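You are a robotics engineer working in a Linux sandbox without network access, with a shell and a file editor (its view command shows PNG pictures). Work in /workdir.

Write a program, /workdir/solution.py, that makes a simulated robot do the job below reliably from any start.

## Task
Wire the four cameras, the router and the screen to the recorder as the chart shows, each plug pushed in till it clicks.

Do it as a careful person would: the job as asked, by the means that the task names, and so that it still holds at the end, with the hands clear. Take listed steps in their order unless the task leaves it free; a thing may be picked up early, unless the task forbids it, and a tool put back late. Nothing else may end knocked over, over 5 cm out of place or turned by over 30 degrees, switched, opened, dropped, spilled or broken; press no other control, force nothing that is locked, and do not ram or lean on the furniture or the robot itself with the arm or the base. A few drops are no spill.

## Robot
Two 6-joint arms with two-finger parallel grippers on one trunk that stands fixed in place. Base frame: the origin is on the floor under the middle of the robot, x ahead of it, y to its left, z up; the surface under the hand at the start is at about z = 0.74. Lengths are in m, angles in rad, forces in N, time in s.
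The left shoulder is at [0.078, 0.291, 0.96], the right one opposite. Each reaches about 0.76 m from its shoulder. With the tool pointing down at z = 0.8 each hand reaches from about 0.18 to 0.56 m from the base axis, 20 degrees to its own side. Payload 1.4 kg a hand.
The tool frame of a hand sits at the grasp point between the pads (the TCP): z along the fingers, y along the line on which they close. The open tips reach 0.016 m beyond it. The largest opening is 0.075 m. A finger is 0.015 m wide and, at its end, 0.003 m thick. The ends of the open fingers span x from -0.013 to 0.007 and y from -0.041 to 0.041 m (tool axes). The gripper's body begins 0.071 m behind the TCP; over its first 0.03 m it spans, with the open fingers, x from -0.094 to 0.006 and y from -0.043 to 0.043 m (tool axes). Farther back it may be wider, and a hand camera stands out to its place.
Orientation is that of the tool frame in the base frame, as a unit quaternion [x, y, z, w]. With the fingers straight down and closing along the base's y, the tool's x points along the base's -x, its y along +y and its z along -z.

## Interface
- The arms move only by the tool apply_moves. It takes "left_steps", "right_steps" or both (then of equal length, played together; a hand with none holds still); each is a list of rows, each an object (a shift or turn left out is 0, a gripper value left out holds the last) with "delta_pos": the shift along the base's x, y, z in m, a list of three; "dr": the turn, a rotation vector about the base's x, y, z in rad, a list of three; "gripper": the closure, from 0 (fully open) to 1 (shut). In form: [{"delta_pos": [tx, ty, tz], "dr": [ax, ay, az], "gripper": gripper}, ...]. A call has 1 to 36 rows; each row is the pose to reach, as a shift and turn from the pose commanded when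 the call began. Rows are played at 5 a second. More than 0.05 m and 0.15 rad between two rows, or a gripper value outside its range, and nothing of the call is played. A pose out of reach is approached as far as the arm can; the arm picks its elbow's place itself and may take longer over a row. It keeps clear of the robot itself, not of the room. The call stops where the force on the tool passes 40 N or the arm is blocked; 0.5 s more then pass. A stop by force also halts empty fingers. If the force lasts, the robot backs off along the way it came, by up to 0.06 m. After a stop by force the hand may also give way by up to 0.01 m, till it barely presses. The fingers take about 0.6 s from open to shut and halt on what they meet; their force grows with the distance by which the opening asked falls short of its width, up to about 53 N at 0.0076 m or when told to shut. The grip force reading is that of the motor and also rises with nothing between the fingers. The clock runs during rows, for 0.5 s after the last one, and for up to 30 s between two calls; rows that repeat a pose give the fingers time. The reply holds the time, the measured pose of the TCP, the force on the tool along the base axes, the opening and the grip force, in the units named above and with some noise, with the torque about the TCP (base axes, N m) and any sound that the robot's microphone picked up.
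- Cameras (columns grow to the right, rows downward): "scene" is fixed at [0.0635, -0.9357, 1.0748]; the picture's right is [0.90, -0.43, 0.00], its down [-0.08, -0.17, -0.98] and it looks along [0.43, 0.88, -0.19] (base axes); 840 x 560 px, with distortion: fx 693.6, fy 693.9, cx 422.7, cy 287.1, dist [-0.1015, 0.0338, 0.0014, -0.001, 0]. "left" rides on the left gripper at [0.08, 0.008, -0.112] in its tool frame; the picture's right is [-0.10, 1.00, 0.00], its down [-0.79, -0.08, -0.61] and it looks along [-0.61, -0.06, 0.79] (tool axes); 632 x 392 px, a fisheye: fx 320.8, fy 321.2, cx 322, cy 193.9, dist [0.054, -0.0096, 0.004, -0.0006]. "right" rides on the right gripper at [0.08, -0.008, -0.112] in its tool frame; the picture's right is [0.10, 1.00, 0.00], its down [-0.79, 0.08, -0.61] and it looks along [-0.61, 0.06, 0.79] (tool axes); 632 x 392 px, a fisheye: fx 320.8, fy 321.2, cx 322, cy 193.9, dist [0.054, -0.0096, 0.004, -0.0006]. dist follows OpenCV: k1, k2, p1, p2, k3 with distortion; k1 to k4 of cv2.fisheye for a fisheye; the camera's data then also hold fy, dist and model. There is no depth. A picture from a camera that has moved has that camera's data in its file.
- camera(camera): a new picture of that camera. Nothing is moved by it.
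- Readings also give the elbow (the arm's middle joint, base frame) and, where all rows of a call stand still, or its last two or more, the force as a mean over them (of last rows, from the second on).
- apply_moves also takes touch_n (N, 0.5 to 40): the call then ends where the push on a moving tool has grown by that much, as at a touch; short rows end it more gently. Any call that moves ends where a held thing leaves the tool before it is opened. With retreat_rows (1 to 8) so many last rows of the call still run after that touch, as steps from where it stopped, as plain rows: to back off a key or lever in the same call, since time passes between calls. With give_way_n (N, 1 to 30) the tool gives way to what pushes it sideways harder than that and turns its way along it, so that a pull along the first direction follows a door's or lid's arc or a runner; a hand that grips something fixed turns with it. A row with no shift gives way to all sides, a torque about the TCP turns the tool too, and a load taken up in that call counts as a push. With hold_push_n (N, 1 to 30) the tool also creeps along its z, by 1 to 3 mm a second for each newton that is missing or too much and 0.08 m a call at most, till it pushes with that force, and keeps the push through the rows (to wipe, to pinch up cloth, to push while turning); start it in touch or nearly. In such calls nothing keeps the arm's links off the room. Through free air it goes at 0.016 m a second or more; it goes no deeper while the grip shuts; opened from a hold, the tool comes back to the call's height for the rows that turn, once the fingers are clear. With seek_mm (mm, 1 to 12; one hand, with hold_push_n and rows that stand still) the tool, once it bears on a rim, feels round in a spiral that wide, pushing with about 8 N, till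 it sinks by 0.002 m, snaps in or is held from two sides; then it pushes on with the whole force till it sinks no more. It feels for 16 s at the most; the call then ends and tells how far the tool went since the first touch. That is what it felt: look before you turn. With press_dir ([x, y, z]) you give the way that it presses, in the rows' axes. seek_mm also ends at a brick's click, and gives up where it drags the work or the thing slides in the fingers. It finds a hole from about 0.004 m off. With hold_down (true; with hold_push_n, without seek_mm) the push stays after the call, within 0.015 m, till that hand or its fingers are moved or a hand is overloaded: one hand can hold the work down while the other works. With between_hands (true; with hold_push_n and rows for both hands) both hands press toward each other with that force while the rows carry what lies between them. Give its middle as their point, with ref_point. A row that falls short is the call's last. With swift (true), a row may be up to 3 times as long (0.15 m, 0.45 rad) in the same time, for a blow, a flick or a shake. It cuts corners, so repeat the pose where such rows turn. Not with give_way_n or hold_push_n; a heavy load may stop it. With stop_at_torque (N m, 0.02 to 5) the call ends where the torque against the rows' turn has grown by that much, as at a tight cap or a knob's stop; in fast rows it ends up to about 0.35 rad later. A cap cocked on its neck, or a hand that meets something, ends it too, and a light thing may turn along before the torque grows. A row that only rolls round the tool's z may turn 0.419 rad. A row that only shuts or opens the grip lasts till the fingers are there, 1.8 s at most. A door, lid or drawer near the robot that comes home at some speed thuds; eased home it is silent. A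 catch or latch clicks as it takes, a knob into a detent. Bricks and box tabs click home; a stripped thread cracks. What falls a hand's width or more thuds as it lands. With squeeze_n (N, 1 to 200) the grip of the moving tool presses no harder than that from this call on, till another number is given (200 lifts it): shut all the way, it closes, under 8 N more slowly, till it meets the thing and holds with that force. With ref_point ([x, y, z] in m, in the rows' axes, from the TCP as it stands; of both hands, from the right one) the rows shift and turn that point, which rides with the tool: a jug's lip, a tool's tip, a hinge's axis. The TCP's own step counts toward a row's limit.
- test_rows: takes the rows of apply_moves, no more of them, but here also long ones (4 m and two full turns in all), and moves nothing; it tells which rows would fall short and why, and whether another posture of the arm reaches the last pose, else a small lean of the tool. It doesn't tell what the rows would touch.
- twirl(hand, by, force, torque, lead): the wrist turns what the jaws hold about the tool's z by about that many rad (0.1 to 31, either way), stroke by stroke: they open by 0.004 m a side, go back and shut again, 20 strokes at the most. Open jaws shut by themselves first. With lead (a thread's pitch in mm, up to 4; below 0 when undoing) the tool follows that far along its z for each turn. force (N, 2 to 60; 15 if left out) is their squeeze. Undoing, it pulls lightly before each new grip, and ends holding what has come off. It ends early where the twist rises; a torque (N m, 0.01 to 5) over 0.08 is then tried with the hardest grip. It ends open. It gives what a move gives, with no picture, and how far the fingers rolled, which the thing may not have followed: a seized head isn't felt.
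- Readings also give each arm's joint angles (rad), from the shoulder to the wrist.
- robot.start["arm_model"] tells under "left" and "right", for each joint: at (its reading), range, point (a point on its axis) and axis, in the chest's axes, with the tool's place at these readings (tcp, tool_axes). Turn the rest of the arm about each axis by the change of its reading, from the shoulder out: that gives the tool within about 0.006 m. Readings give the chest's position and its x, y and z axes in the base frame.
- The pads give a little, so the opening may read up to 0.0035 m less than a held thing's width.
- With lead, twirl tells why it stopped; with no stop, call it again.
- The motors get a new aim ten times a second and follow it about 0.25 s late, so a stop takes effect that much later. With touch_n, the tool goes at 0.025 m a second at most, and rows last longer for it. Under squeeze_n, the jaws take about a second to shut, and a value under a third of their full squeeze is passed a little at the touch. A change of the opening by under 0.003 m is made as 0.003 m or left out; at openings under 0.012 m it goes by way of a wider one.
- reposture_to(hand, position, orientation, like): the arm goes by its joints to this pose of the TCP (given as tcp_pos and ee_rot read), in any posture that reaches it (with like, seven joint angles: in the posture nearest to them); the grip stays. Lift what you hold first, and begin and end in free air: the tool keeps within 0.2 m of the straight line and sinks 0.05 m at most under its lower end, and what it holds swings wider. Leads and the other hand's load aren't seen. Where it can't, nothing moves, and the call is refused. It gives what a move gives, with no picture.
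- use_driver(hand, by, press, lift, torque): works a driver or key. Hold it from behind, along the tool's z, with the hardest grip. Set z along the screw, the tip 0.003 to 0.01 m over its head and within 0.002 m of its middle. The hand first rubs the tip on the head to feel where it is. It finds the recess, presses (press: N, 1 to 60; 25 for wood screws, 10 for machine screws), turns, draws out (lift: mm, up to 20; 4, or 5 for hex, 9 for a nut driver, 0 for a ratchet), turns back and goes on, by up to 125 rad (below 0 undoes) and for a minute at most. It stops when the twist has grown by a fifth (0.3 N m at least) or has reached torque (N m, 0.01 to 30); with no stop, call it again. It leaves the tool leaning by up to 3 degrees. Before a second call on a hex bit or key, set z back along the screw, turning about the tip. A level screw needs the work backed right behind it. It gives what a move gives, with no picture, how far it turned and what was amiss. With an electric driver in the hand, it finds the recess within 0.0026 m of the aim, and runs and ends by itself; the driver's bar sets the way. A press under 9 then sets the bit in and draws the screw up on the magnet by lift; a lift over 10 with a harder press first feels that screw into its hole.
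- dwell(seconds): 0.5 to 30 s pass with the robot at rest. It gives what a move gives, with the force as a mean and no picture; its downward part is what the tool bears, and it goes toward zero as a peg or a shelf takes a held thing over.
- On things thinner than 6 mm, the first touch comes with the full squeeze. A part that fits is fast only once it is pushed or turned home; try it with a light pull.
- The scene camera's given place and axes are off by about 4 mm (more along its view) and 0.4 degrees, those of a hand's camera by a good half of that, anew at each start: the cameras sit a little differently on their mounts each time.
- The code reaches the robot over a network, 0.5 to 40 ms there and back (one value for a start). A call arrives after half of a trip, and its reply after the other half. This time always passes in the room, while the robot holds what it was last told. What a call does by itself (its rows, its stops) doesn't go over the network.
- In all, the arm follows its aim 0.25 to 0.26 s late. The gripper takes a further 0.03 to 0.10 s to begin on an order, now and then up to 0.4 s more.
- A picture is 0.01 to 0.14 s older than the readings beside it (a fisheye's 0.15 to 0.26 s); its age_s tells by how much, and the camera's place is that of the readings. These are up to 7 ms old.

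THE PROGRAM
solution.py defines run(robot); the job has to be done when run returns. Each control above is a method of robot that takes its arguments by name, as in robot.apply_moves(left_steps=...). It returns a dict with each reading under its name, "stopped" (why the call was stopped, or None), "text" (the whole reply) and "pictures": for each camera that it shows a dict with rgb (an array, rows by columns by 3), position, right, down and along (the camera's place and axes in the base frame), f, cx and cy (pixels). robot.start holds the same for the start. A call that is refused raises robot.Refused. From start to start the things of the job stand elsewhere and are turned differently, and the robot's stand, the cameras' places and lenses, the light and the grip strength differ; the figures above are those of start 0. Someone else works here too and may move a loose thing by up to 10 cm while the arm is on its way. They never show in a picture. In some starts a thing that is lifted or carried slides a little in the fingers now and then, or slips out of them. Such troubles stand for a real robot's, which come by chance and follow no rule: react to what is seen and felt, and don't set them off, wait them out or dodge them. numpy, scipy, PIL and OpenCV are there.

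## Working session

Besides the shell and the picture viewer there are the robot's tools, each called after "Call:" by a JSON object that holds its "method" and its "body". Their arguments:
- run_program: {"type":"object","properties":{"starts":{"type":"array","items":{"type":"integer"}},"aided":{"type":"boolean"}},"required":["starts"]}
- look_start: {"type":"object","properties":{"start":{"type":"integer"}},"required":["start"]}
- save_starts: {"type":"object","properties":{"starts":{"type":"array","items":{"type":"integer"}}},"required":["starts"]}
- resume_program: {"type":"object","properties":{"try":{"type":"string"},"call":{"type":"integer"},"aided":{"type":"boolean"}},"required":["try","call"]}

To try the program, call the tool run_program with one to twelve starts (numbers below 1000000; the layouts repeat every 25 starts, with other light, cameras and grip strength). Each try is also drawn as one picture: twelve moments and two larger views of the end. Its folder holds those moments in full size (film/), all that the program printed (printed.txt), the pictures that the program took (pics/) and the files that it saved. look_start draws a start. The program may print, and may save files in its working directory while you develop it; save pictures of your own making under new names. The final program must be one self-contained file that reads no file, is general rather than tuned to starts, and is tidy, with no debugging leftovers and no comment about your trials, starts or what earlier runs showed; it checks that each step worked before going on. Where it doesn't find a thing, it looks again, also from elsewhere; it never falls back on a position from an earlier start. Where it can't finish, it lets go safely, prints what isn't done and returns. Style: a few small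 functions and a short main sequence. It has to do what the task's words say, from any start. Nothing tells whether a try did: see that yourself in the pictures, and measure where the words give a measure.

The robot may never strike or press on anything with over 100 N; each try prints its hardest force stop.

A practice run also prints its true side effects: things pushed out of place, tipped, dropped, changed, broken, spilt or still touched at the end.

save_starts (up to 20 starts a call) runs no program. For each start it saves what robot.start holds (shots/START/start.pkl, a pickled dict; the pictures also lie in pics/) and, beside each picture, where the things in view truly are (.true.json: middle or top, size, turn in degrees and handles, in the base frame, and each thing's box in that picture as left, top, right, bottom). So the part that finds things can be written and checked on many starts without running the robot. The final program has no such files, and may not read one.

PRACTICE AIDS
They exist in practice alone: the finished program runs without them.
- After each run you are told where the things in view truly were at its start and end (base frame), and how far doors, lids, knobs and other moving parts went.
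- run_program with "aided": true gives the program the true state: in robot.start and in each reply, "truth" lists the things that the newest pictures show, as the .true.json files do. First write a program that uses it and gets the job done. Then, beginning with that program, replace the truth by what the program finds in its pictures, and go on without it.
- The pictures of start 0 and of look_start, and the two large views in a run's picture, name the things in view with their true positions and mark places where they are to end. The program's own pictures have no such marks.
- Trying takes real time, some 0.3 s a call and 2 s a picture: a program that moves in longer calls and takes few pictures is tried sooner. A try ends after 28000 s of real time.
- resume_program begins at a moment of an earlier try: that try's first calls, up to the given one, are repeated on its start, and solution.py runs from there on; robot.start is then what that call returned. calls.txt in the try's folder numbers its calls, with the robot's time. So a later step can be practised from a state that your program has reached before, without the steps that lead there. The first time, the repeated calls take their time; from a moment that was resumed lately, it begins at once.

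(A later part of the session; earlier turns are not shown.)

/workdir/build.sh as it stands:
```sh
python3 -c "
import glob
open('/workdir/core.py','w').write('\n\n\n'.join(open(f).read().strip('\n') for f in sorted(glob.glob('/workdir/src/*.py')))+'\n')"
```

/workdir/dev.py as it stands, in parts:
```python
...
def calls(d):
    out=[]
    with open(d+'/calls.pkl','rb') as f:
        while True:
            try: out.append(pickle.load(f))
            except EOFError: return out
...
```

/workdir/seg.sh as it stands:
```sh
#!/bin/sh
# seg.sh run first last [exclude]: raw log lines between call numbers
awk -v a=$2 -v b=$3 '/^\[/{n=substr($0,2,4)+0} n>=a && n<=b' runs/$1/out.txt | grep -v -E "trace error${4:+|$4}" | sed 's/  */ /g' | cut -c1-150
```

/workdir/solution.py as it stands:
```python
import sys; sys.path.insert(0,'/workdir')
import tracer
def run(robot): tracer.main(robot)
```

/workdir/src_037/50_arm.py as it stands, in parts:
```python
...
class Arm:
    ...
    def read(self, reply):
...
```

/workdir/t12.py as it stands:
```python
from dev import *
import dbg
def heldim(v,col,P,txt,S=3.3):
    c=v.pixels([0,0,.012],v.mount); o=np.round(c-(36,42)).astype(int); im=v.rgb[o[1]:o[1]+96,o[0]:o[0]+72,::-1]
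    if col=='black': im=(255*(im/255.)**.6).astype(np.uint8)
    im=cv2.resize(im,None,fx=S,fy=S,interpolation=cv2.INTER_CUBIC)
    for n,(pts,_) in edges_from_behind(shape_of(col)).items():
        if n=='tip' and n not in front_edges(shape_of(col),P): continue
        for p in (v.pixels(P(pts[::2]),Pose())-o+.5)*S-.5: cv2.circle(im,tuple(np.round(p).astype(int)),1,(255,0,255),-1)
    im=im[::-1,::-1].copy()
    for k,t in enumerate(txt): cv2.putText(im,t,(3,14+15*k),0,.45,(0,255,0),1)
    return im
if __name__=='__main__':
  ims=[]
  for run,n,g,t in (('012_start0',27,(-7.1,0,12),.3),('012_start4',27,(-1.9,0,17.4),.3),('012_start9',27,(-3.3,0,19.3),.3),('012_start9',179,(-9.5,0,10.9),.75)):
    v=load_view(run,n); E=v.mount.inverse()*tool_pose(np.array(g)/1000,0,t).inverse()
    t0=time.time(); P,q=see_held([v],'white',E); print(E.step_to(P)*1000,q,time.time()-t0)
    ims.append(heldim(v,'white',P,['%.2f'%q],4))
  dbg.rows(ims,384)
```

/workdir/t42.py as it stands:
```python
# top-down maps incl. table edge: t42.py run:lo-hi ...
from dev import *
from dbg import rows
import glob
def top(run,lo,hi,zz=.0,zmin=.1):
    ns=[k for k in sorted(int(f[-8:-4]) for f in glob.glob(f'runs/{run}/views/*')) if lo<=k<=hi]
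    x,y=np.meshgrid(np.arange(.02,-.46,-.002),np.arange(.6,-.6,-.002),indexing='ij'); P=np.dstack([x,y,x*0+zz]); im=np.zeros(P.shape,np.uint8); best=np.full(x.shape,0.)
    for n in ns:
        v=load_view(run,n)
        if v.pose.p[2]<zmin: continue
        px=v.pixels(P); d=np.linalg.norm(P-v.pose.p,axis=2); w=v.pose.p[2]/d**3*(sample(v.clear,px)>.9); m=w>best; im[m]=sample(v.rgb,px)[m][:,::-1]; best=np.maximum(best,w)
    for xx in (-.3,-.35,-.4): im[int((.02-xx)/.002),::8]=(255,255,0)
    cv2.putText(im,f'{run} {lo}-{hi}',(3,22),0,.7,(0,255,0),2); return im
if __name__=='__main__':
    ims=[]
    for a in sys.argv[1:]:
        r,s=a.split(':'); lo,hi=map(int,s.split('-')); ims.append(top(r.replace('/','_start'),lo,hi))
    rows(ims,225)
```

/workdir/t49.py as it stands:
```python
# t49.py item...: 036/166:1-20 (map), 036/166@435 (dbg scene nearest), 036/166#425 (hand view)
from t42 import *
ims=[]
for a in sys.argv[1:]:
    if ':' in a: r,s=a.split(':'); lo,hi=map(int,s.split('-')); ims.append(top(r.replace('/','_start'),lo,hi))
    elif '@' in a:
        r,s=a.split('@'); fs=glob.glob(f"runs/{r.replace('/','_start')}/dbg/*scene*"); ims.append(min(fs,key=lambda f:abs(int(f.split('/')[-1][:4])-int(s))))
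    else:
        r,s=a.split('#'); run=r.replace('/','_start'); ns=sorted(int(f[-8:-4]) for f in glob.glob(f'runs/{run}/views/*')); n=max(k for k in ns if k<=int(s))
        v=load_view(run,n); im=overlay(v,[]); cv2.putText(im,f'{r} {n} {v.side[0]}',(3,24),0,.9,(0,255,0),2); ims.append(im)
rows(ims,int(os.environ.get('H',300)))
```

```bash
cd /workdir && ./seg.sh 037_start188 680 740; echo; ./seg.sh 037_start193 175 213; ./seg.sh 037_start193 780 830
```

```text
[ 682 1033.4] felt -1.0
[ 684 1036.1] slip [-0.1 -0. -0.3] marks 7 nose [ -2.6 -70.8 46.9]
[ 686 1038.7] slip [0.1 0. 0.3] marks 6 nose [ -4.6 -68.2 44.8]
[ 688 1041.3] slip [-0.1 -0. -0.3] marks 7 nose [ -3.6 -69.6 47.1]
[ 690 1044.0] slip [-0. -0. -0.] marks 7 nose [ -4.3 -68.2 46.2]
[ 691 1047.0] enter True (0, 0.001) [6.3 1.8 0.9] [-8.2, -2.7, 1.8]
[ 692 1047.0] slip [-0. -0. -0.] marks 7 nose [ 6.2 -68.3 45. ]
[ 693 1048.4] push 6 nose [ 6.8 -69. 45.6] ang [-0.2 0.4 -0. ] [-6.8, 0.1, 1.2]
[ 694 1048.4] slip [-0. -0. -0.] marks 7 nose [ 6.9 -68.4 45.1]
[ 695 1050.0] push 10 nose [ 7.8 -69. 45.8] ang [-0.3 0.2 0.1] [-9.8, 1.3, 1.4]
[ 696 1050.0] slip [-0. -0. -0.] marks 6 nose [ 7.8 -68.5 45.1]
[ 697 1051.5] push 13 nose [ 10. -69.5 44.8] ang [-0.4 0. -0. ] [-16.3, -1.6, -0.3]
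[ 698 1051.5] slip [-0. -0. -0.] marks 7 nose [ 10.3 -68.3 44.9]
[ 699 1052.9] push 16 nose [ 11.6 -69.2 44.6] ang [-0.4 0. 0.1] [-27.1, -3.5, 4.0]
[ 700 1052.9] slip [-0. -0. -0.] marks 7 nose [ 13. -68.4 45. ]
[ 701 1055.6] push 16 nose [ 13. -69.5 45.3] ang [-0.8 0. 0.1] [-25.2, -3.0, 3.3]
[ 702 1055.6] slip [-0. -0. -0.] marks 7 nose [ 13.1 -68.4 44.9]
[ 703 1058.2] push 19 nose [ 12.1 -68.1 45.3] ang [-0.7 -0.1 0.4] [-26.3, -2.2, 3.4]
[ 704 1058.2] slip [-0. -0. -0.] marks 6 nose [ 12.9 -68.4 45.1]
[ 705 1060.9] push 22 nose [ 12.5 -69.1 45.3] ang [-0.9 0.1 0.2] [-31.8, -2.3, 2.6]
[ 706 1060.9] slip [-0. -0. -0.] marks 6 nose [ 12.9 -68.4 45. ]
[ 707 1063.5] push 24 nose [ 12.8 -68.5 45. ] ang [-0.9 0. 0.3] [-29.1, 0.1, 3.7]
[ 708 1065.1] push 0 nose [ 15.7 -67.2 43.1] ang [ 0.3 0.6 -0. ] [1.2, 0.8, -1.9]
[ 708 1065.1] press True [15.7 1.7 -1.9]
[ 710 1068.1] let go 15.0 [-17. -68.4 88.5]
[ 711 1068.1] PLUGGED 4
[ 729 1094.3] seat white [-14. 201.9 45. ] 0.00 4
[ 729 1094.3] seat white [-14.1 115.5 45. ] 0.89 4
[ 729 1094.3] seat black [ -14. -207.7 45. ] 0.00 4
[ 729 1094.3] seat black [ -16.3 -114.3 44.8] 0.04 4
[ 729 1094.3] seat green [ -13.6 -383.4 44.7] 0.93 2
[ 729 1094.3] seat green [-13.9 -23.1 45. ] 0.86 3
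[ 729 1094.3] seat blue [-13.8 289.2 44.6] 0.93 3
[ 729 1094.3] seat blue [-14. 69.4 45. ] 0.79 3
[ 729 1094.3] seat yellow [-14.3 364.1 44.9] 0.88 3
[ 729 1094.3] seat yellow [-14.1 23.6 45. ] 0.90 4
[ 729 1094.3] seat red [ -13.4 -309.3 44.7] 0.88 3
[ 729 1094.3] seat red [-13.9 -68.6 45.4] 0.92 3
[ 729 1094.3] doubtful set() open set()
[ 730 1097.4] END real 3385 cpu 81 missing set()

[ 180 277.7] felt -2.2
[ 182 280.3] slip [-0.1 -0. -0.3] marks 13 nose [ -4.6 -113.7 44.9]
[ 184 283.0] slip [-0.1 -0. -0.3] marks 14 nose [ -3.4 -115.2 45.1]
[ 185 286.1] enter True (0, 0.001) [1.9 0.5 0.9] [-7.7, -0.3, 3.0]
[ 186 286.1] slip [-0.1 -0. -0.3] marks 12 nose [ 1.7 -114.4 45. ]
[ 187 287.6] push 6 nose [ 2.3 -114. 45.3] ang [0.2 0.4 0.2] [-4.0, 1.2, 0.0]
[ 188 287.6] slip [-0. 0. -0.] marks 12 nose [ 2.5 -114.5 44.9]
[ 189 289.0] push 10 nose [ 2.9 -114.7 45.1] ang [ 0.2 0.2 -0. ] [-16.8, -1.0, 0.0]
[ 190 289.0] slip [ 0.1 -0. 0.3] marks 12 nose [ 3.6 -114.6 45. ]
[ 191 290.6] push 13 nose [ 3.3 -114.6 45.2] ang [ 0.1 0.5 -0. ] [-19.3, -1.1, 0.5]
[ 192 290.6] slip [-0. 0. -0.] marks 12 nose [ 3.7 -114.5 45.1]
[ 193 292.3] push 16 nose [ 4.5 -114.3 45.3] ang [0.2 0.2 0.1] [-14.1, 0.4, 4.0]
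[ 194 292.3] slip [2.3 0. 6.2] marks 12 nose [ 4.4 -114.5 45. ]
[ 195 293.9] push 0 nose [ 9.3 -115.9 45. ] ang [-0.2 0.4 -0.1] [-1.4, -0.6, -4.5]
[ 195 293.9] press False [ 9.3 -1. 0. ]
[ 196 295.7] push 0 nose [ 8.5 -114.8 47. ] ang [ 0.5 -3.2 -0.4] [21.9, 3.8, -13.9]
[ 197 297.4] push -4 nose [ 7.7 -114.5 46.9] ang [ 1. -3.7 -0.1] [28.5, 5.7, -17.9]
[ 198 298.7] push 0 nose [ 6.8 -113.2 48.3] ang [ 0. -0.3 0.2] [10.6, 1.7, -7.8]
[ 198 298.7] setback the plug sticks in the socket
black lead to SCREEN: the plug sticks in the socket
[ 200 301.8] let go 19.2 [ -26.3 -114.8 89.5]
[ 204 308.3] shut 0.0192 53.1 pad [0. 0. 0.] tilt 0.76 tipz 40.5
[ 205 309.8] push 8 nose [ 10.7 -115.4 46.9] ang [-0.1 -0.2 -0.4] [-11.8, -2.0, 3.9]
[ 206 311.3] push 14 nose [ 9.4 -115.2 46.5] ang [ 0. 0. -0.] [-19.5, -1.6, -2.0]
[ 207 312.9] push 18 nose [ 9. -115.6 45.8] ang [-0.1 -0. -0.1] [-22.0, -2.4, -2.7]
[ 208 314.4] push 21 nose [ 8.7 -115.1 46.7] ang [ 0. -0.1 0.1] [-23.3, -1.9, -4.5]
[ 209 316.0] push 0 nose [ 11.1 -116. 45.6] ang [ 0.1 -0.1 -0.1] [0.0, -0.7, -0.5]
[ 211 319.1] let go 19.0 [ -18.8 -115. 90. ]
[ 212 319.1] REPRESSED SCREEN True
[ 212 319.1] ===== 4 ('green', 'PORCH') {} resume at 211
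[ 797 1199.0] seat white [-14. 201.9 45. ] 0.00 4
[ 797 1199.0] seat white [-15.3 115.5 45. ] 0.91 4
[ 797 1199.0] seat black [ -14. -207.7 45. ] 0.00 4
[ 797 1199.0] seat black [ -16.5 -115.4 43.3] 0.04 4
[ 797 1199.0] seat green [ -13.6 -383.3 44.9] 0.93 2
[ 797 1199.0] seat green [-13.9 -23.2 45.1] 0.78 3
[ 797 1199.0] seat blue [-13.6 289.5 44.8] 0.92 3
[ 797 1199.0] seat blue [-14.3 69.1 44.9] 0.81 3
[ 797 1199.0] seat yellow [-14.1 364.2 45.2] 0.92 3
[ 797 1199.0] seat yellow [-13.9 23.5 45.2] 0.91 4
[ 797 1199.0] seat red [ -13.7 -309.1 45. ] 0.90 3
[ 797 1199.0] seat red [-14. -68.9 45.3] 0.92 3
[ 797 1199.0] doubtful {'SCREEN'} open set()
[ 797 1199.0] ===== 14 ('black', 'SCREEN') {} resume at 796
[ 801 1207.2] shut 0.0192 53.2 pad [0. 0. 0.] tilt 0.76 tipz 35.5
[ 802 1208.7] push 8 nose [ 6.5 -113.4 42.6] ang [-0.1 -0.3 -0.3] [-8.0, -0.5, 0.4]
[ 803 1210.3] push 14 nose [ 4.8 -113.7 40.9] ang [-0. 0.1 -0.1] [-14.3, 1.0, 1.0]
[ 804 1211.8] push 18 nose [ 4.1 -113.5 41.4] ang [ 0. -0.1 0. ] [-17.0, 2.2, -1.8]
[ 805 1213.3] push 21 nose [ 3.8 -113.8 41.2] ang [ 0. 0. -0.1] [-20.7, 0.6, -2.4]
[ 806 1214.8] push 0 nose [ 7.4 -115.7 41. ] ang [-0. 0.2 -0.2] [1.0, 1.7, 0.9]
[ 808 1217.8] let go 19.2 [ -21.2 -115. 84.9]
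[ 809 1217.8] REPRESSED SCREEN True
[ 810 1221.6] END real 3255 cpu 94 missing set()
```

```bash
cd /workdir && ./seg.sh 037_start198 480 517; ./seg.sh 037_start198 668 720; cat hooks.py; cat tracer.py
```

```text
[ 485 721.8] measure 0.69 [ 0.3 -0.7 -0. ] [ 0.2 5.7 -0.2] pad [ 5.1 0.7 -0.6] tilt 0.78
[ 493 733.8] felt -3.7
[ 495 736.5] slip [-0.1 0. -0.3] marks 9 nose [-2.7 23.5 45. ]
[ 496 739.7] enter True (0, 0.001) [3.4 0.3 0.8] [-6.8, 1.2, 1.4]
[ 497 739.7] slip [-0.1 0. -0.3] marks 8 nose [ 3.1 22.4 45.1]
[ 498 741.2] push 6 nose [ 3.5 23. 44.3] ang [-0.2 0.1 0.4] [-3.0, -1.6, -2.4]
[ 499 741.2] slip [-0. 0. -0.] marks 8 nose [ 3.9 22.5 44.9]
[ 500 742.8] push 10 nose [ 6.4 22.6 45.5] ang [-0.1 -0.3 0.3] [-15.0, 2.6, 2.1]
[ 501 742.8] slip [-0. 0. -0.] marks 8 nose [ 6.9 22.5 45. ]
[ 502 744.3] push 13 nose [ 8. 23.1 45.2] ang [ 0.4 -0. 0.2] [-19.0, 2.8, 1.7]
[ 503 744.3] slip [-0. 0. -0.] marks 8 nose [ 8.3 22.4 45. ]
[ 504 745.8] push 16 nose [ 8.5 23. 45.4] ang [ 0.6 -0. 0.1] [-18.2, 1.0, 0.8]
[ 505 745.8] slip [-0. 0. -0.] marks 8 nose [ 8.8 22.5 45.1]
[ 506 748.5] push 16 nose [10.6 23.3 44.1] ang [ 0.7 -0.5 0. ] [-23.8, 5.9, 1.4]
[ 507 748.5] slip [-0. 0. -0.] marks 8 nose [11.1 22.6 44.9]
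[ 508 751.3] push 19 nose [10.5 22.9 45. ] ang [ 1.4 -0. -0.1] [-27.1, 4.8, 1.5]
[ 509 751.3] slip [-0. 0. -0.] marks 8 nose [11.1 22.6 44.9]
[ 510 754.0] push 22 nose [10.4 23.5 44.6] ang [ 1.3 -0.2 -0.2] [-32.1, 5.1, 2.4]
[ 511 754.0] slip [-0.1 0. -0.3] marks 8 nose [11.1 22.6 44.8]
[ 512 756.8] push 24 nose [10.7 23.5 44.5] ang [ 1.4 -0.1 -0.3] [-35.9, 8.3, 3.6]
[ 513 758.3] push 0 nose [12.9 21.6 43.8] ang [-0.3 0.6 -0.2] [1.7, -0.4, -4.3]
[ 513 758.3] press True [12.9 -1.4 -1.2]
[ 515 761.8] let go 15.1 [-12.7 21.7 87.8]
[ 516 761.8] PLUGGED 2
[ 516 761.8] ===== 11 ('red', 'ACROSS') {} resume at 515
[ 685 1016.1] seat white [-14. 201.9 45. ] 0.00 4
[ 685 1016.1] seat white [-14. 115.2 44.9] 0.89 4
[ 685 1016.1] seat black [ -17.1 -207.8 44.8] 0.02 4
[ 685 1016.1] seat black [ -17.5 -114.8 45. ] 0.04 4
[ 685 1016.1] seat green [ -13.1 -383.8 44.5] 0.93 2
[ 685 1016.1] seat green [-14. -23. 45.1] 0.80 3
[ 685 1016.1] seat blue [-13.7 289.7 44.8] 0.93 3
[ 685 1016.1] seat blue [-13.9 68.9 44.9] 0.82 3
[ 685 1016.1] seat yellow [-14. 364.1 45.2] 0.87 3
[ 685 1016.1] seat yellow [-15.5 23.5 45.2] 0.89 4
[ 685 1016.1] seat red [ -13.4 -309.3 44.8] 0.87 3
[ 685 1016.1] seat red [-13.6 -68.5 45.2] 0.90 3
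[ 685 1016.1] doubtful {'2'} open set()
[ 685 1016.1] ===== 14 ('yellow', '2') {} resume at 684
[ 689 1025.0] shut 0.0152 58.9 pad [0. 0. 0.] tilt 0.76 tipz 36.1
[ 690 1026.6] push 8 nose [ 8.5 24.6 42.9] ang [ 0.1 -0.1 -0.1] [-11.9, -4.0, 1.9]
[ 691 1028.1] push 14 nose [ 7.6 25.1 41.6] ang [-0.2 -0. -0. ] [-20.4, -6.0, -0.3]
[ 692 1029.7] push 18 nose [ 7.3 25.4 41.8] ang [ 0. -0.1 -0.1] [-20.5, -2.0, -3.0]
[ 693 1031.2] push 21 nose [ 7.2 25.4 41.8] ang [ 0. -0. 0.] [-22.1, -0.2, -3.1]
[ 694 1032.7] push 0 nose [10.2 22.2 42. ] ang [ 0.1 0.2 -0.3] [1.3, 2.1, -0.7]
[ 696 1035.8] let go 15.1 [-22.4 25.3 86. ]
[ 697 1035.8] REPRESSED 2 True
[ 698 1040.6] END real 3008 cpu 82 missing set()
@after(core.Arm,'look')
def _(v,arm):
    LAST[0]=v; os.makedirs('views',exist_ok=True)
    pickle.dump(dict(side=arm.side,pose=(v.pose.p,v.pose.R),mount=(v.mount.p,v.mount.R),opening=v.opening,marks=v.marks,focal=v.focal,centre=v.centre,lens=v.lens,png=cv2.imencode('.png',v.rgb)[1]),open(f'views/{R[0].n+R[0].n0:04d}.pkl','wb'))
@after(core,'find_devices')
def _(r,cell,arm): log('devices',arm.side,r,arm.model.state[:9]*1000)
@after(core,'spot_plugs')
def _(r,v,col,near=None):
    log('spot',col,'marks',len(v.marks),[f'{s.pose.p*1000} {np.degrees(s.pose.heading):.0f} q{s.quality:.2f}' for s in r]); snap('spot_'+col,v,[(col,s.pose,'%.2f'%s.quality) for s in r])
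@after(core,'best_grasp')
def _(g,cell,job,s): log('no grasp') if g is None else log('grasp',g.arm.side[0],f'at {(s.pose.p[:2]*1000).round()} {np.degrees(s.pose.heading):.0f} q{s.quality:.2f}','D' if g.direct else 'IND','%.0f'%(g.place.p[0]*1000),'t%.2f'%np.arcsin(g.grip.R[0,2]),'rev'*int(g.grip.R[1,1]<0),f'l{g.lean} w{g.twist} o{g.opening*1000:.0f}','leeway %.2f room %.3f hazard %.1f'%(g.arm.leeway(g.tool(s.lying)),cell.clearance(g.tool(s.lying),g.opening),hazard(cell,job,s.lying,2*job.shape.half[1],2*job.shape.half[1]+.012)))
FIT=[None]
@after(core,'fit_plug')
def _(r,views,col,*a,**k):
    FIT[0]=r
    if r[0].p[2]>.03: log('seat',col,r[0].p*1000,'%.2f'%r[1],len(views))
    elif len(views)>1: log('refined',show(r[0]),'%.2f'%r[1],'marks',len(views[-1].marks)); snap('hover_'+col,views[-1],[(col,r[0],'%.2f'%r[1])],(r[0].p,(200,130)),2)
from t12 import heldim
def gs(g): return f"pad {g(PAD)*1000} tilt {np.arcsin(g.R[0,2]):.2f}"
@after(core.Held,'__init__')
def _(r,h,*a): log('shut',h.arm.opening,h.arm.squeeze,gs(h.grip),'tipz %.1f'%(1000*h.arm.tool(hand_points(.016))[:,2].min()))
def hsnap(tag,v,col,P,t):
    cv2.imwrite(f'dbg/{R[0].n+R[0].n0:04d}_{tag}_{col}.jpg',heldim(v,col,P,[f'{R[0].n+R[0].n0} {tag}',t]),[1,92])
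@after(core,'see_held')
def _(r,vs,col,E,*a):
    d=E.step_to(r[0]); log('measure %.2f'%r[1],d[:3]*1000,np.degrees(d[3:]),gs((vs[0].mount*r[0]).inverse())); hsnap('held',vs[-1],col,r[0],'%.2f'%r[1])
@after(core.Held,'slip')
def _(r,h,v):
    log('   slip',r@h.in_camera.R*1000,'marks',len(v.marks),'nose',h.arm.tool(h.nose)*1000); hsnap('slip',v,h.job.colour,h.in_camera.shifted(*r),'')
@after(core.Arm,'push')
def _(r,arm,poses,point,f0,f1): log('   push',f1,'nose',arm.tool(point)*1000,'ang',np.degrees(turn_vector(arm.tool.R@poses[-1].R.T)),arm.reply[arm.side+'_ft_force'])
@after(core.Arm,'read')
def _(r,arm,reply): arm.reply=reply
@after(core,'enter')
def _(r,h,o): log('enter',r,o,h.nose_error*1000,h.arm.reply[h.arm.side+'_ft_force'])
@after(core,'press_home')
def _(r,cell,h): log('press',r,h.nose_error*1000)
@after(core,'plug_in')
def _(r,cell,h): log('PLUGGED' if r else 'FAILED',h.job.socket)
@after(core,'press_again')
def _(r,cell,job): log('REPRESSED',job.socket,job.socket in cell.filled)
@after(core,'lay_down')
def _(r,cell,h,*a): log('laid',show(h.arm.tool*h.grip.inverse()))
@after(core.Arm,'move')
def _(r,arm,*p,**k):
    if not r: log('move failed',arm.side,show(p[-1]))
@after(core.Arm,'follow')
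def _(r,arm,angles,*p,**k):
    e=arm.model.q-angles[-1]
    if abs(e).max()>.045: log('   off',(e*1000).round(),arm.reply[arm.side+'_ft_force'],'tcp',arm.tool.p*1000)
@after(core.Held,'move_on')
def _(r,h,l): log('felt %.1f'%(l*1000))
@after(core,'draw_out')
def _(r,h): log('drawn',r,h.nose_error*1000)
@after(core,'check_seats')
def _(r,cell,jobs): log('doubtful',cell.begun,'open',set(SOCKET_Y)-cell.filled-cell.begun)
@after(core,'carry')
def _(r,cell,h,*p):
    if not r: log('carry failed',h.arm.side,show(p[-1]))
@after(core,'way_down')
def _(r,cell,h): log('way down',r[-1].p*1000,'%.0f'%np.degrees(tool_yaw(r[-1])),'room %.0f'%(1000*elbow_room(cell,h.job,np.array(r[-1].spot))))
@after(core.Cell,'travel')
def _(r,cell,arm,*p,**k):
    if not r: log('travel failed',arm.side,show(p[-1]))

@after(core,'meeting_place')
def _(r,cell,h,H): log('meet',r and show(r),'width %.1f'%(h.arm.opening*1000),gs(h.grip))
@after(core,'hold_nose')
def _(r,H,P,roll):
    log('nose',r,'%.1f'%(H.opening*1000),(P.inverse()*H.tool).p*1000)
    if os.path.exists('/workdir/tmp/more'): snap('xnose',H.picture(),[],(H.tool(PAD),(160,130)),2)
@after(core,'grip_anew')
def _(r,h,P): log('anew %.1f'%(h.arm.opening*1000),(P.inverse()*h.arm.tool)(PAD)*1000)
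@after(core,'regrip')
def _(r,cell,h): log('REGRIP',r)
@after(core,'best_swing')
def _(r,cell,j,g): log('swing',j.colour,r and [show(p) for p in r])
@after(core,'let_go')
def _(r,arm): log('let go %.1f'%(arm.opening*1000-12),arm.tool.p*1000)
@after(core,'cord_end')
def _(r,cell,j): log('cord end',j.colour,r.pose.p*1000,'%.0f'%np.degrees(r.pose.heading))
@after(core,'note_leads')
def _(r,cell): log('astray',cell.astray); log('leads',{k:'%.0f,%.0f'%(v.real*1000,v.imag*1000) for k,v in cell.last_seen.items()})
@after(core,'gather')
def _(r,cell,j): log('GATHERED',j.colour,j.attempts,[f'{(s.pose.p[:2]*1000).round()}' for s in cell.sightings])
@after(core,'dress')
def _(r,cell,c): log('DRESSED',c)
@after(core.Setback,'__init__')
def _(r,s,t): log('setback',t)


def scene(tag):
    os.makedirs('dbg',exist_ok=True); im=R[0].camera(camera='scene')['pictures']['scene']['rgb'][100:480,100:760,::-1].copy()
    cv2.putText(im,f'{R[0].n+R[0].n0} {tag}',(3,24),0,.9,(0,255,0),2); cv2.imwrite(f'dbg/{R[0].n+R[0].n0:04d}_scene_{tag}.jpg',im,[1,92])
@after(core,'find_middle')
def _(r,cell,j): log('middle',j.hand.side,np.round(r[0]*1000),'%.0f'%np.degrees(r[1]))
@after(core,'open_spot')
def _(r,cell,j,a): log('open spot',np.round(r*1000),'room %.0f'%(1000*elbow_room(cell,j,np.array(r))))
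@after(core,'haul')
def _(r,cell,j,o): log('HAULED',j.hand.side)
@after(core,'carry')
def _(r,cell,h,*p):
    if h.job.hand:
        log('hauling',r,h.arm.tool.p*1000,h.arm.opening,(h.arm.lag*1000).round())
        if p[-1].p[2]>.2: scene('high')
if os.path.exists('/workdir/tmp/quick'):
    def wire(cell):
        CELL[0]=cell; j=Job('red','JETTY'); core.bring_across(cell,j); cell.park(); core.survey(cell,j)
    core.wire=wire
"""Development tracing: wraps functions of core, logs, saves overlays and resume states."""
import sys,os,pickle,time,functools,json
from dev import *
import core
LIMIT=float(open('/workdir/tmp/limit').read()); R=[None]; LAST=[None]; CELL=[None]
def log(*a): print(f'[{R[0].n+R[0].n0:4d} {R[0].t:6.1f}]',*a)
def snap(tag,view,items,box=None,scale=1):
    os.makedirs('dbg',exist_ok=True); im=overlay(view,items,scale,box); cv2.putText(im,f'{R[0].n+R[0].n0} {tag}',(3,14),0,.5,(0,255,0),1)
    cv2.imwrite(f'dbg/{R[0].n+R[0].n0:04d}_{tag}.jpg',im,[1,92])
def after(owner,name):
    def deco(g):
        f=getattr(owner,name,None)
        if f is None: return
        @functools.wraps(f)
        def w(*a,**k):
            r=f(*a,**k)
            try: g(r,*a,**k)
            except Exception as e: print('trace error',name,repr(e))
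            return r
        setattr(owner,name,w)
    return deco
exec(open('/workdir/hooks.py').read())
def save(cell,i):
    cell.views=[]
    for a in cell.arms: a.robot=None; a.reply={k:v for k,v in a.reply.items() if k!='pictures'}
    pickle.dump((cell,i),open(f'state_{R[0].moved+R[0].n0}.pkl','wb'))
    for a in cell.arms: a.robot=R[0]
def main(robot,body=None):
    global LIMIT
    sys.stdout=open('out.txt','w',buffering=1); robot=R[0]=Logged(robot); robot.n0=0; t0=time.time()
    f=core.connect; g=core.check_seats; count=[0]; skip=set()
    core.PATIENCE=LIMIT
    def connect(cell,job):
        if robot.t>LIMIT or job.socket in cell.filled: return True
        CELL[0]=cell; save(cell,count[0]); log('=====',count[0],(job.colour,job.socket),{},'resume at',robot.moved+robot.n0); count[0]+=1; return f(cell,job)
    core.connect=connect
    h=core.bring_across
    def across(cell,job):
        if robot.t>LIMIT: return
        CELL[0]=cell; save(cell,count[0]); log('=====',count[0],(job.colour,'ACROSS'),{},'resume at',robot.moved+robot.n0); count[0]+=1; return h(cell,job)
    core.bring_across=across
    core.check_seats=lambda cell,jobs: robot.t>LIMIT or g(cell,jobs)
    if not {'left','right'}<=set(robot.start.get('pictures',{})):
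        p=sorted(open('/workdir/tmp/resume').read().split(),key=lambda f:abs(max(a.clock for a in pickle.load(open(f,'rb'))[0].arms)-robot.start['t'])); LIMIT=core.PATIENCE=robot.start['t']+float(open('/workdir/tmp/span').read()); cell,i=pickle.load(open(p[0],'rb')); robot.n0=int(p[0].split('_')[-1][:-4]); count[0]=i
        cell.sightings=[]
        for a in cell.arms: a.robot=robot; a.read(robot.start)
        (body or core.wire)(cell)
    else: core.run(robot)
    log('END real %.0f cpu %.0f'%(time.time()-t0,time.process_time()),'missing',set(SOCKET_Y)-CELL[0].filled if CELL[0] else '?')
```

```bash
cd /workdir && cat dev.py | head -60; python3 - <<'E'
import pickle
c=pickle.load(open('runs/037_start198/calls.pkl','rb'))
print(type(c), len(c) if hasattr(c,'__len__') else '')
print(c if len(str(c))<1500 else str(c)[:1500])
E
sed -n 500,512p runs/037_start198/calls.txt | cut -c1-250
```

```text
import sys,pickle,time,os
import numpy as np,cv2
import core
from core import *
np.set_printoptions(precision=1,suppress=True,linewidth=200)
def show(P): return f"{P.p*1000} ypr{np.degrees(Rotation.from_matrix(P.R).as_euler('ZYX'))}"
def overlay(view,items,scale=1,box=None):
    im=view.rgb[:,:,::-1]; o=np.zeros(2)
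    if box is not None:
        c=view.pixels(box[0]); w,h=box[1]; o=np.clip(np.round(c-(w/2,h/2)),0,(632-w,392-h)).astype(int); im=im[o[1]:o[1]+h,o[0]:o[0]+w]
    im=cv2.resize(im,None,fx=scale,fy=scale,interpolation=cv2.INTER_CUBIC); txt=[]
    for col,P,t in items:
        pts,_,_=outline(shape_of(col),P.inverse()(view.pose.p))
        for p in (view.pixels(P(pts))-o+.5)*scale-.5: cv2.circle(im,tuple(np.round(p).astype(int)),0 if scale<3 else 1,(255,0,255),-1)
        p=(view.pixels(P([.014+shape_of(col).nose,0,0]))-o+.5)*scale-.5; cv2.circle(im,tuple(np.round(p).astype(int)),2,(255,255,0),-1); txt.append((p,t))
    im=im[::-1,::-1].copy()
    for p,t in txt: cv2.putText(im,t,(int(im.shape[1]-p[0]),int(im.shape[0]-p[1])),0,.4,(255,0,0))
    return im
def tile(ims,cols,f='/workdir/tmp/a.png'):
    ims=list(ims)
    while len(ims)%cols: ims.append(ims[0]*0)
    cv2.imwrite(f,np.vstack([np.hstack(ims[i:i+cols]) for i in range(0,len(ims),cols)]))
def extra(r): return {k:v for k,v in r.items() if not k.startswith(('left','right','chest','text','pictures','truth'))}
class Logged:
    """Development wrapper: records every call and reply."""
    def __init__(s,robot):
        s.robot=robot; s.start=robot.start; s.Refused=robot.Refused; s.n=0; s.t=0; s.moved=0; s.n0=0
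        s.f=open('calls.pkl','wb'); s.dump(('start',{},robot.start))
    def dump(s,c):
        r=dict(c[2]); r['pictures']={k:{**p,'rgb':None} for k,p in r.get('pictures',{}).items()}
        pickle.dump((c[0],c[1],r),s.f); s.f.flush()
    def __getattr__(s,name):
        def f(**kw):
            r=getattr(s.robot,name)(**kw); s.n+=1; s.dump((name,kw,r)); s.t=r.get('t',s.t)
            if name!='camera': s.moved=s.n
            e={k:v for k,v in extra(r).items() if k not in('t','taken','stops so far') and not k.startswith('stopped in') and v}
            if e: print(f'   [#{s.n+s.n0} t={s.t}]',e)
            return r
        return f
def calls(d):
    out=[]
    with open(d+'/calls.pkl','rb') as f:
        while True:
            try: out.append(pickle.load(f))
            except EOFError: return out
def load_view(run,n):
    d=pickle.load(open(f'/workdir/runs/{run}/views/{n:04d}.pkl','rb'))
    v=View(dict(rgb=cv2.imdecode(d['png'],1),f=d['focal'][0],fy=d['focal'][1],cx=d['centre'][0],cy=d['centre'][1],dist=d['lens']),Pose(*d['pose']),Pose(*d['mount']),d['opening']); v.marks=d['marks']; v.side=d['side']
    return v
<class 'tuple'> 3
('start', {}, {'stopped': None, 'text': 't: 0.0\nleft_tcp_pos: [0.3245, 0.2231, 0.9869]\nleft_ee_rot: [0.001, 1.0, -0.005, 0.0]\nleft_ft_force: [-0.4, 0.0, 0.2]\nleft_wrist_torque: [-0.01, 0.01, -0.04]\nleft_width: 0.075\nleft_grasp_force: 0.0\nleft_joint angles: [0.239, 0.173, 0.0, 1.609, 1.356, 1.56, 0.237]\nleft_elbow: [0.1239, 0.2839, 1.22]\nright_tcp_pos: [0.2788, -0.4401, 0.9875]\nright_ee_rot: [0.004, 1.0, -0.003, 0.004]\nright_ft_force: [0.2, -0.9, 0.1]\nright_wrist_torque: [0.01, 0.03, -0.04]\nright_width: 0.075\nright_grasp_force: 0.1\nright_joint angles: [-0.489, 0.089, 0.0, 1.702, 1.34, 1.571, -0.483]\nright_elbow: [0.0979, -0.3211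, 1.223]\nchest position: [-0.0, -0.0001, 0.9599]\nchest axes: [[1.0, -0.0004, 0.0], [0.0004, 1.0, 0.0], [0.0, 0.0, 1.0]]', 't': 0.0, 'left_tcp_pos': [0.3245, 0.2231, 0.9869], 'left_ee_rot': [0.001, 1.0, -0.005, 0.0], 'left_ft_force': [-0.4, 0.0, 0.2], 'left_wrist_torque': [-0.01, 0.01, -0.04], 'left_width': 0.075, 'left_grasp_force': 0.0, 'left_joint angles': [0.239, 0.173, 0.0, 1.609, 1.356, 1.56, 0.237], 'left_elbow': [0.1239, 0.2839, 1.22], 'right_tcp_pos': [0.2788, -0.4401, 0.9875], 'right_ee_rot': [0.004, 1.0, -0.003, 0.004], 'right_ft_force': [0.2, -0.9, 0.1], 'right_wrist_torque': [0.01, 0.03, -0.04], 'right_width': 0.075, 'right_grasp_force': 0.1, 'right_joint angles': [-0.489, 0.089, 0.0, 1.702, 1.34, 1.571, -0.483], 'right_elbow': [0.0979, -0.3211, 1.223], 'chest position': [-0.0, -0.0001, 0.9599], 'chest axes': [[1.0, -0.0004
500 742.8 s apply_moves
501 742.8 s camera
502 744.3 s apply_moves
503 744.3 s camera
504 745.8 s apply_moves
505 745.9 s camera
506 748.5 s apply_moves
507 748.6 s camera
508 751.3 s apply_moves
509 751.3 s camera
510 754.0 s apply_moves
511 754.1 s camera
512 756.8 s apply_moves
```

```bash
cd /workdir && python3 - <<'E'
import glob,re
tot=0;miss=[]
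for f in sorted(glob.glob('runs/0[1-3]*/out.txt')):
    L=open(f).read().split('\n'); heard=False; job=None
    for i,l in enumerate(L):
        if '=====' in l: job=l
        if '] enter' in l: heard=False; st=i
        if "'heard'" in l and ('snap' in l or 'click' in l): heard=True
        if '] press True' in l:
            tot+=1
            if not heard:
                d=[re.search(r'nose \[\s*(\S+)',x).group(1) for x in L[st:i] if 'slip' in x and 'nose' in x]
                sock=re.search(r"\('(\w+)', '(\w+)'\)",job).groups()
                later=[]
                for j in range(i,len(L)):
                    if '=====' in L[j] and f"'{sock[1]}')" in L[j]:
                        k=j+1
                        while k<len(L) and '=====' not in L[k]:
                            if 'heard' in L[k]: later.append(L[k].strip()[-20:])
                            k+=1
                        later.append('|')
                print(f[5:17],sock,' '.join(d),later)
print(tot)
E
```

```text
018_start32/ ('yellow', 'YARD') 4.1 5.4 5.9 6.6 8.5 10.5 9.9 9.6 []
018_start37/ ('white', 'ROUTER') 3.7 6.6 8.1 8.4 8.7 9. 9.4 10. ["9] {'heard': 'snap'}", '|']
018_start49/ ('black', 'MONITOR') 7.1 6.9 7.5 8.1 8. 8.2 7.7 8.2 []
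018_start49/ ('white', 'ROUTER') 7.1 6.9 7.5 8.1 8. 8.2 7.7 8.2 13.5 13.6 13.6 13.7 13.8 13.8 13.8 13.9 []
018_start49/ ('blue', '1') 7.1 6.9 7.5 8.1 8. 8.2 7.7 8.2 13.5 13.6 13.6 13.7 13.8 13.8 13.8 13.9 11.7 11.8 12. 13.1 13.2 13.2 13.1 13.1 []
027_start66/ ('red', '4') 4.1 6.4 7.4 8.2 10.9 13.2 13. 13.2 []
027_start72/ ('white', 'NET') 2.8 3.8 7.1 7.4 8.3 10.1 9.9 9.9 ["6] {'heard': 'snap'}", '|']
028_start85/ ('black', 'MONITOR') 3. 3. 4.4 6.7 8.9 8.9 8.9 8.9 []
030_start110 ('yellow', '2') 4.9 6.3 7. 7.7 10.9 13.1 13. 13. []
030_start116 ('white', 'ROUTER') 3.4 4.3 7.4 9.1 9.1 9.6 9.5 9.5 ["3] {'heard': 'snap'}", '|']
030_start122 ('white', 'ROUTER') 3.6 4.6 7.3 9.1 10.9 13.1 13.2 13.1 ['|']
030_start122 ('red', 'JETTY') 4. 6.3 7.3 8.6 11.3 13.3 13.2 13.2 []
036_start152 ('red', '4') 3.3 5.8 7.5 8.8 8.7 9. 9. 9.1 ["4] {'heard': 'snap'}", '|']
036_start163 ('white', 'NET') 3. 5. 7.1 8.4 10.6 12.9 12.9 12.9 []
037_start188 ('red', '4') 6.2 6.9 7.8 10.3 13. 13.1 12.9 12.9 []
037_start198 ('yellow', '2') 3.1 3.9 6.9 8.3 8.8 11.1 11.1 11.1 ['|']
1138
```

```bash
cd /workdir && ./seg.sh 037_start193 514 650
```

```text
[ 514 757.6] PLUGGED 2
[ 514 757.6] ===== 11 ('red', 'ACROSS') {} resume at 513
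[ 516 760.3] spot red marks 8 ['[-194.2 142.9 6.3] -83 q0.70']
[ 518 762.7] spot red marks 4 ['[-194. 141.9 6.4] -84 q0.67']
[ 520 765.3] spot red marks 8 ['[-175.7 135.6 6.3] -88 q0.68']
[ 522 767.6] spot red marks 7 ['[-176.4 133.6 6.5] -91 q0.72', '[-194.4 141.9 6.4] -84 q0.69']
[ 524 770.1] middle left (-168+405j) -94
[ 524 770.1] grasp l at [-292. 622.] 120 q0.00 IND -284 t0.25 l0 w0 o42 leeway 0.62 room 0.066 hazard 13.3
[ 526 774.7] spot red marks 0 []
[ 526 774.7] grasp l at [-292. 622.] 120 q0.00 IND -283 t0.25 l0 w0 o42 leeway 0.61 room 0.070 hazard 13.3
[ 529 780.5] shut 0.003 52.8 pad [-284. 10.2 -2.2] tilt 0.21 tipz -1.3
[ 529 780.5] open spot (-200-0j) room 93
[ 552 816.8] hauling True [-194.8 -2.9 32.7] 0.0028 [ 9. 25. 5. -5. -7. 3.]
[ 554 819.9] let go 21.6 [-199. 0.1 56.2]
[ 554 819.9] HAULED left
[ 556 825.0] spot red marks 4 ['[-174.4 255.7 6.3] 90 q0.95', '[-207.6 232.3 6.4] 96 q0.93']
[ 559 832.2] middle right (-168-33j) 95
[ 559 832.2] grasp r at [-199. -281.] -97 q0.00 IND -274 t-0.25 rev l0 w0 o22 leeway 0.93 room 0.082 hazard 10.0
[ 561 837.1] spot red marks 5 []
[ 561 837.1] no grasp
[ 564 842.7] shut 0.0 40.3 pad [-274.4 -2.5 -0.7] tilt -0.25 tipz 0.2
[ 564 842.7] setback the fingers did not close on the lead alone
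red lead to JETTY: the fingers did not close on the lead alone
[ 566 845.7] let go 22.0 [-159.2 -9.3 53.6]
[ 568 850.9] spot red marks 8 []
[ 570 853.1] spot red marks 4 []
[ 572 855.2] spot red marks 4 []
[ 574 857.2] spot red marks 0 []
[ 576 859.5] spot red marks 10 []
[ 578 861.6] spot red marks 7 []
[ 580 864.0] spot red marks 10 ['[-207.4 234. 6.3] 97 q0.78', '[-174.6 258.4 6.5] 86 q0.78']
[ 582 866.3] middle right (-168-30j) 95
[ 582 866.3] grasp r at [-199. -278.] -97 q0.00 IND -274 t-0.25 rev l0 w0 o22 leeway 0.93 room 0.082 hazard 0.0
[ 584 872.0] spot red marks 5 []
[ 584 872.0] no grasp
[ 587 877.6] shut 0.0 40.6 pad [-272.9 -2.2 -0.7] tilt -0.25 tipz 0.3
[ 587 877.6] setback the fingers did not close on the lead alone
red lead to JETTY: the fingers did not close on the lead alone
[ 589 880.6] let go 22.0 [-175.1 -7.9 53. ]
[ 591 885.8] spot red marks 12 []
[ 593 888.1] spot red marks 4 []
[ 595 890.5] spot red marks 2 []
[ 597 892.7] spot red marks 2 []
[ 599 895.0] spot red marks 10 []
[ 601 897.1] spot red marks 5 []
[ 603 899.6] spot red marks 10 ['[-174.8 257.2 6.4] 83 q0.83', '[-207. 234.5 6.4] 98 q0.76']
[ 605 902.0] middle right (-186-33j) 91
[ 605 902.0] grasp r at [-217. -281.] -97 q0.00 IND -274 t-0.25 rev l0 w0 o22 leeway 0.99 room 0.094 hazard 0.0
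[ 607 907.7] spot red marks 5 []
[ 607 907.7] no grasp
[ 610 913.2] shut 0.0 40.8 pad [-274.4 -0.9 -1.2] tilt -0.25 tipz -0.0
[ 610 913.2] setback the fingers did not close on the lead alone
red lead to JETTY: the fingers did not close on the lead alone
[ 612 916.3] let go 22.0 [-193.2 -9.8 51.4]
[ 614 921.4] spot red marks 6 []
[ 616 923.4] spot red marks 13 []
[ 618 925.4] spot red marks 0 []
[ 620 927.4] spot red marks 4 []
[ 622 929.8] spot red marks 11 []
[ 624 932.6] spot red marks 4 ['[-207.6 238.7 6.3] 94 q0.79', '[-175.3 257.3 6.4] 81 q0.79']
[ 626 934.9] middle right (-213-30j) 86
[ 626 934.9] grasp r at [-337. -247.] -120 q0.00 IND -285 t-0.25 rev l0 w0 o22 leeway 1.04 room 0.106 hazard 13.3
[ 628 940.0] spot red marks 5 []
[ 628 940.0] no grasp
[ 631 945.5] shut 0.0 40.5 pad [-285.1 -7.6 -1.2] tilt -0.23 tipz -0.3
[ 631 945.5] setback the fingers did not close on the lead alone
red lead to JETTY: the fingers did not close on the lead alone
[ 633 948.6] let go 22.0 [-193.7 5.1 51.8]
[ 635 952.1] spot red marks 0 []
[ 637 954.3] spot red marks 3 []
[ 639 957.5] spot red marks 2 ['[-176.7 254.8 6.4] 82 q0.80', '[-208.4 237.7 6.4] 94 q0.79']
[ 641 960.0] middle right (-216-30j) 85
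[ 641 960.0] grasp r at [-340. -247.] -120 q0.00 IND -285 t-0.25 rev l0 w0 o22 leeway 1.04 room 0.107 hazard 13.3
[ 643 964.7] spot red marks 4 []
[ 643 964.7] no grasp
[ 646 970.4] shut 0.0 40.3 pad [-285.1 -5.1 -1.5] tilt -0.23 tipz -0.4
[ 646 970.4] setback the fingers did not close on the lead alone
red lead to JETTY: the fingers did not close on the lead alone
[ 648 973.5] let go 22.0 [-211.5 3.8 51. ]
[ 648 973.5] ===== 12 ('red', 'JETTY') {} resume at 648
[ 650 977.8] spot red marks 0 []
```

```bash
cd /workdir && python3 t49.py 037/193#559 037/193#561 037/193#584 037/193#628
```

```text
(no output)
```

View /workdir/tmp/a.png

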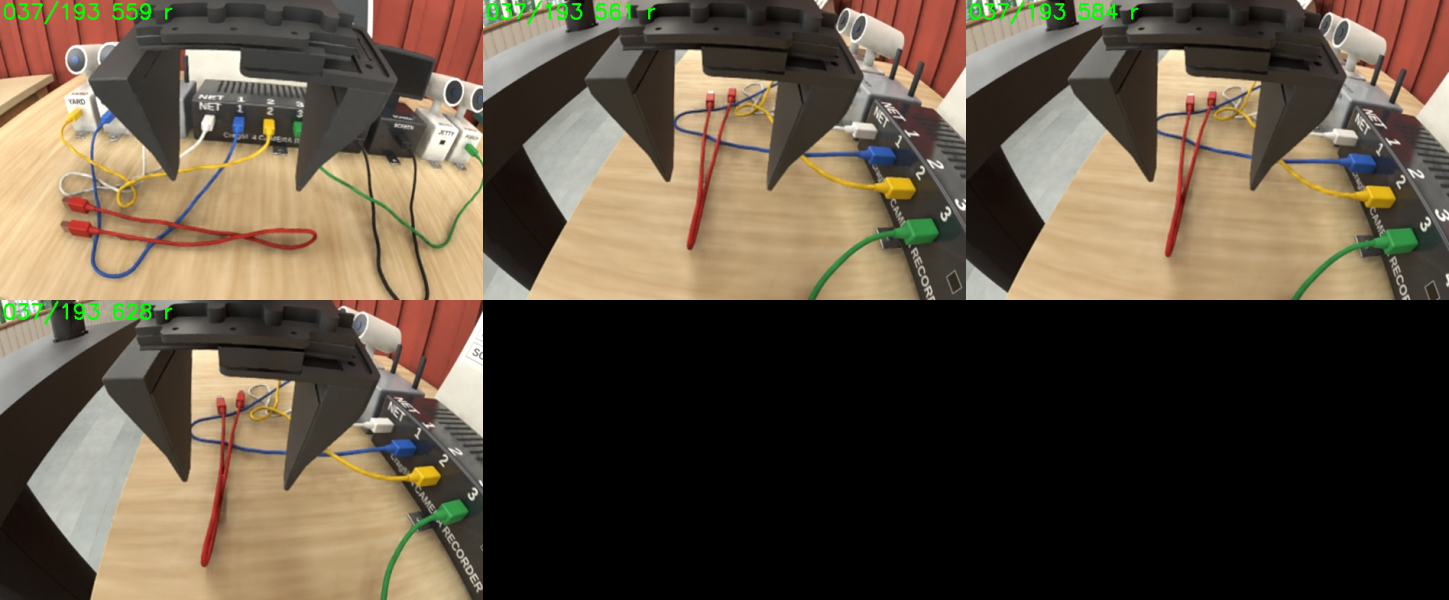

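```bash
cd /workdir && sh build.sh && python3 smoke.py -l; cp core.py solution.py && wc solution.py && grep -n "open(\|import \|print(" solution.py; df -h /workdir | tail -1
```

```text
 1973 12218 94481 solution.py
7:from collections import Counter
8:from dataclasses import dataclass, replace
9:from functools import cached_property, lru_cache
10:from itertools import combinations, pairwise, product
12:import cv2
13:import numpy as np
14:from scipy.ndimage import maximum_filter1d
15:from scipy.spatial import cKDTree
16:from scipy.spatial.transform import Rotation
1893:        print(f"{job.colour} lead to {job.socket}: {setback}")
1973:        print(f"not done: no plug is home in {socket}")
/dev/vda        252G   27G   55G  33% /
smoke ok
```

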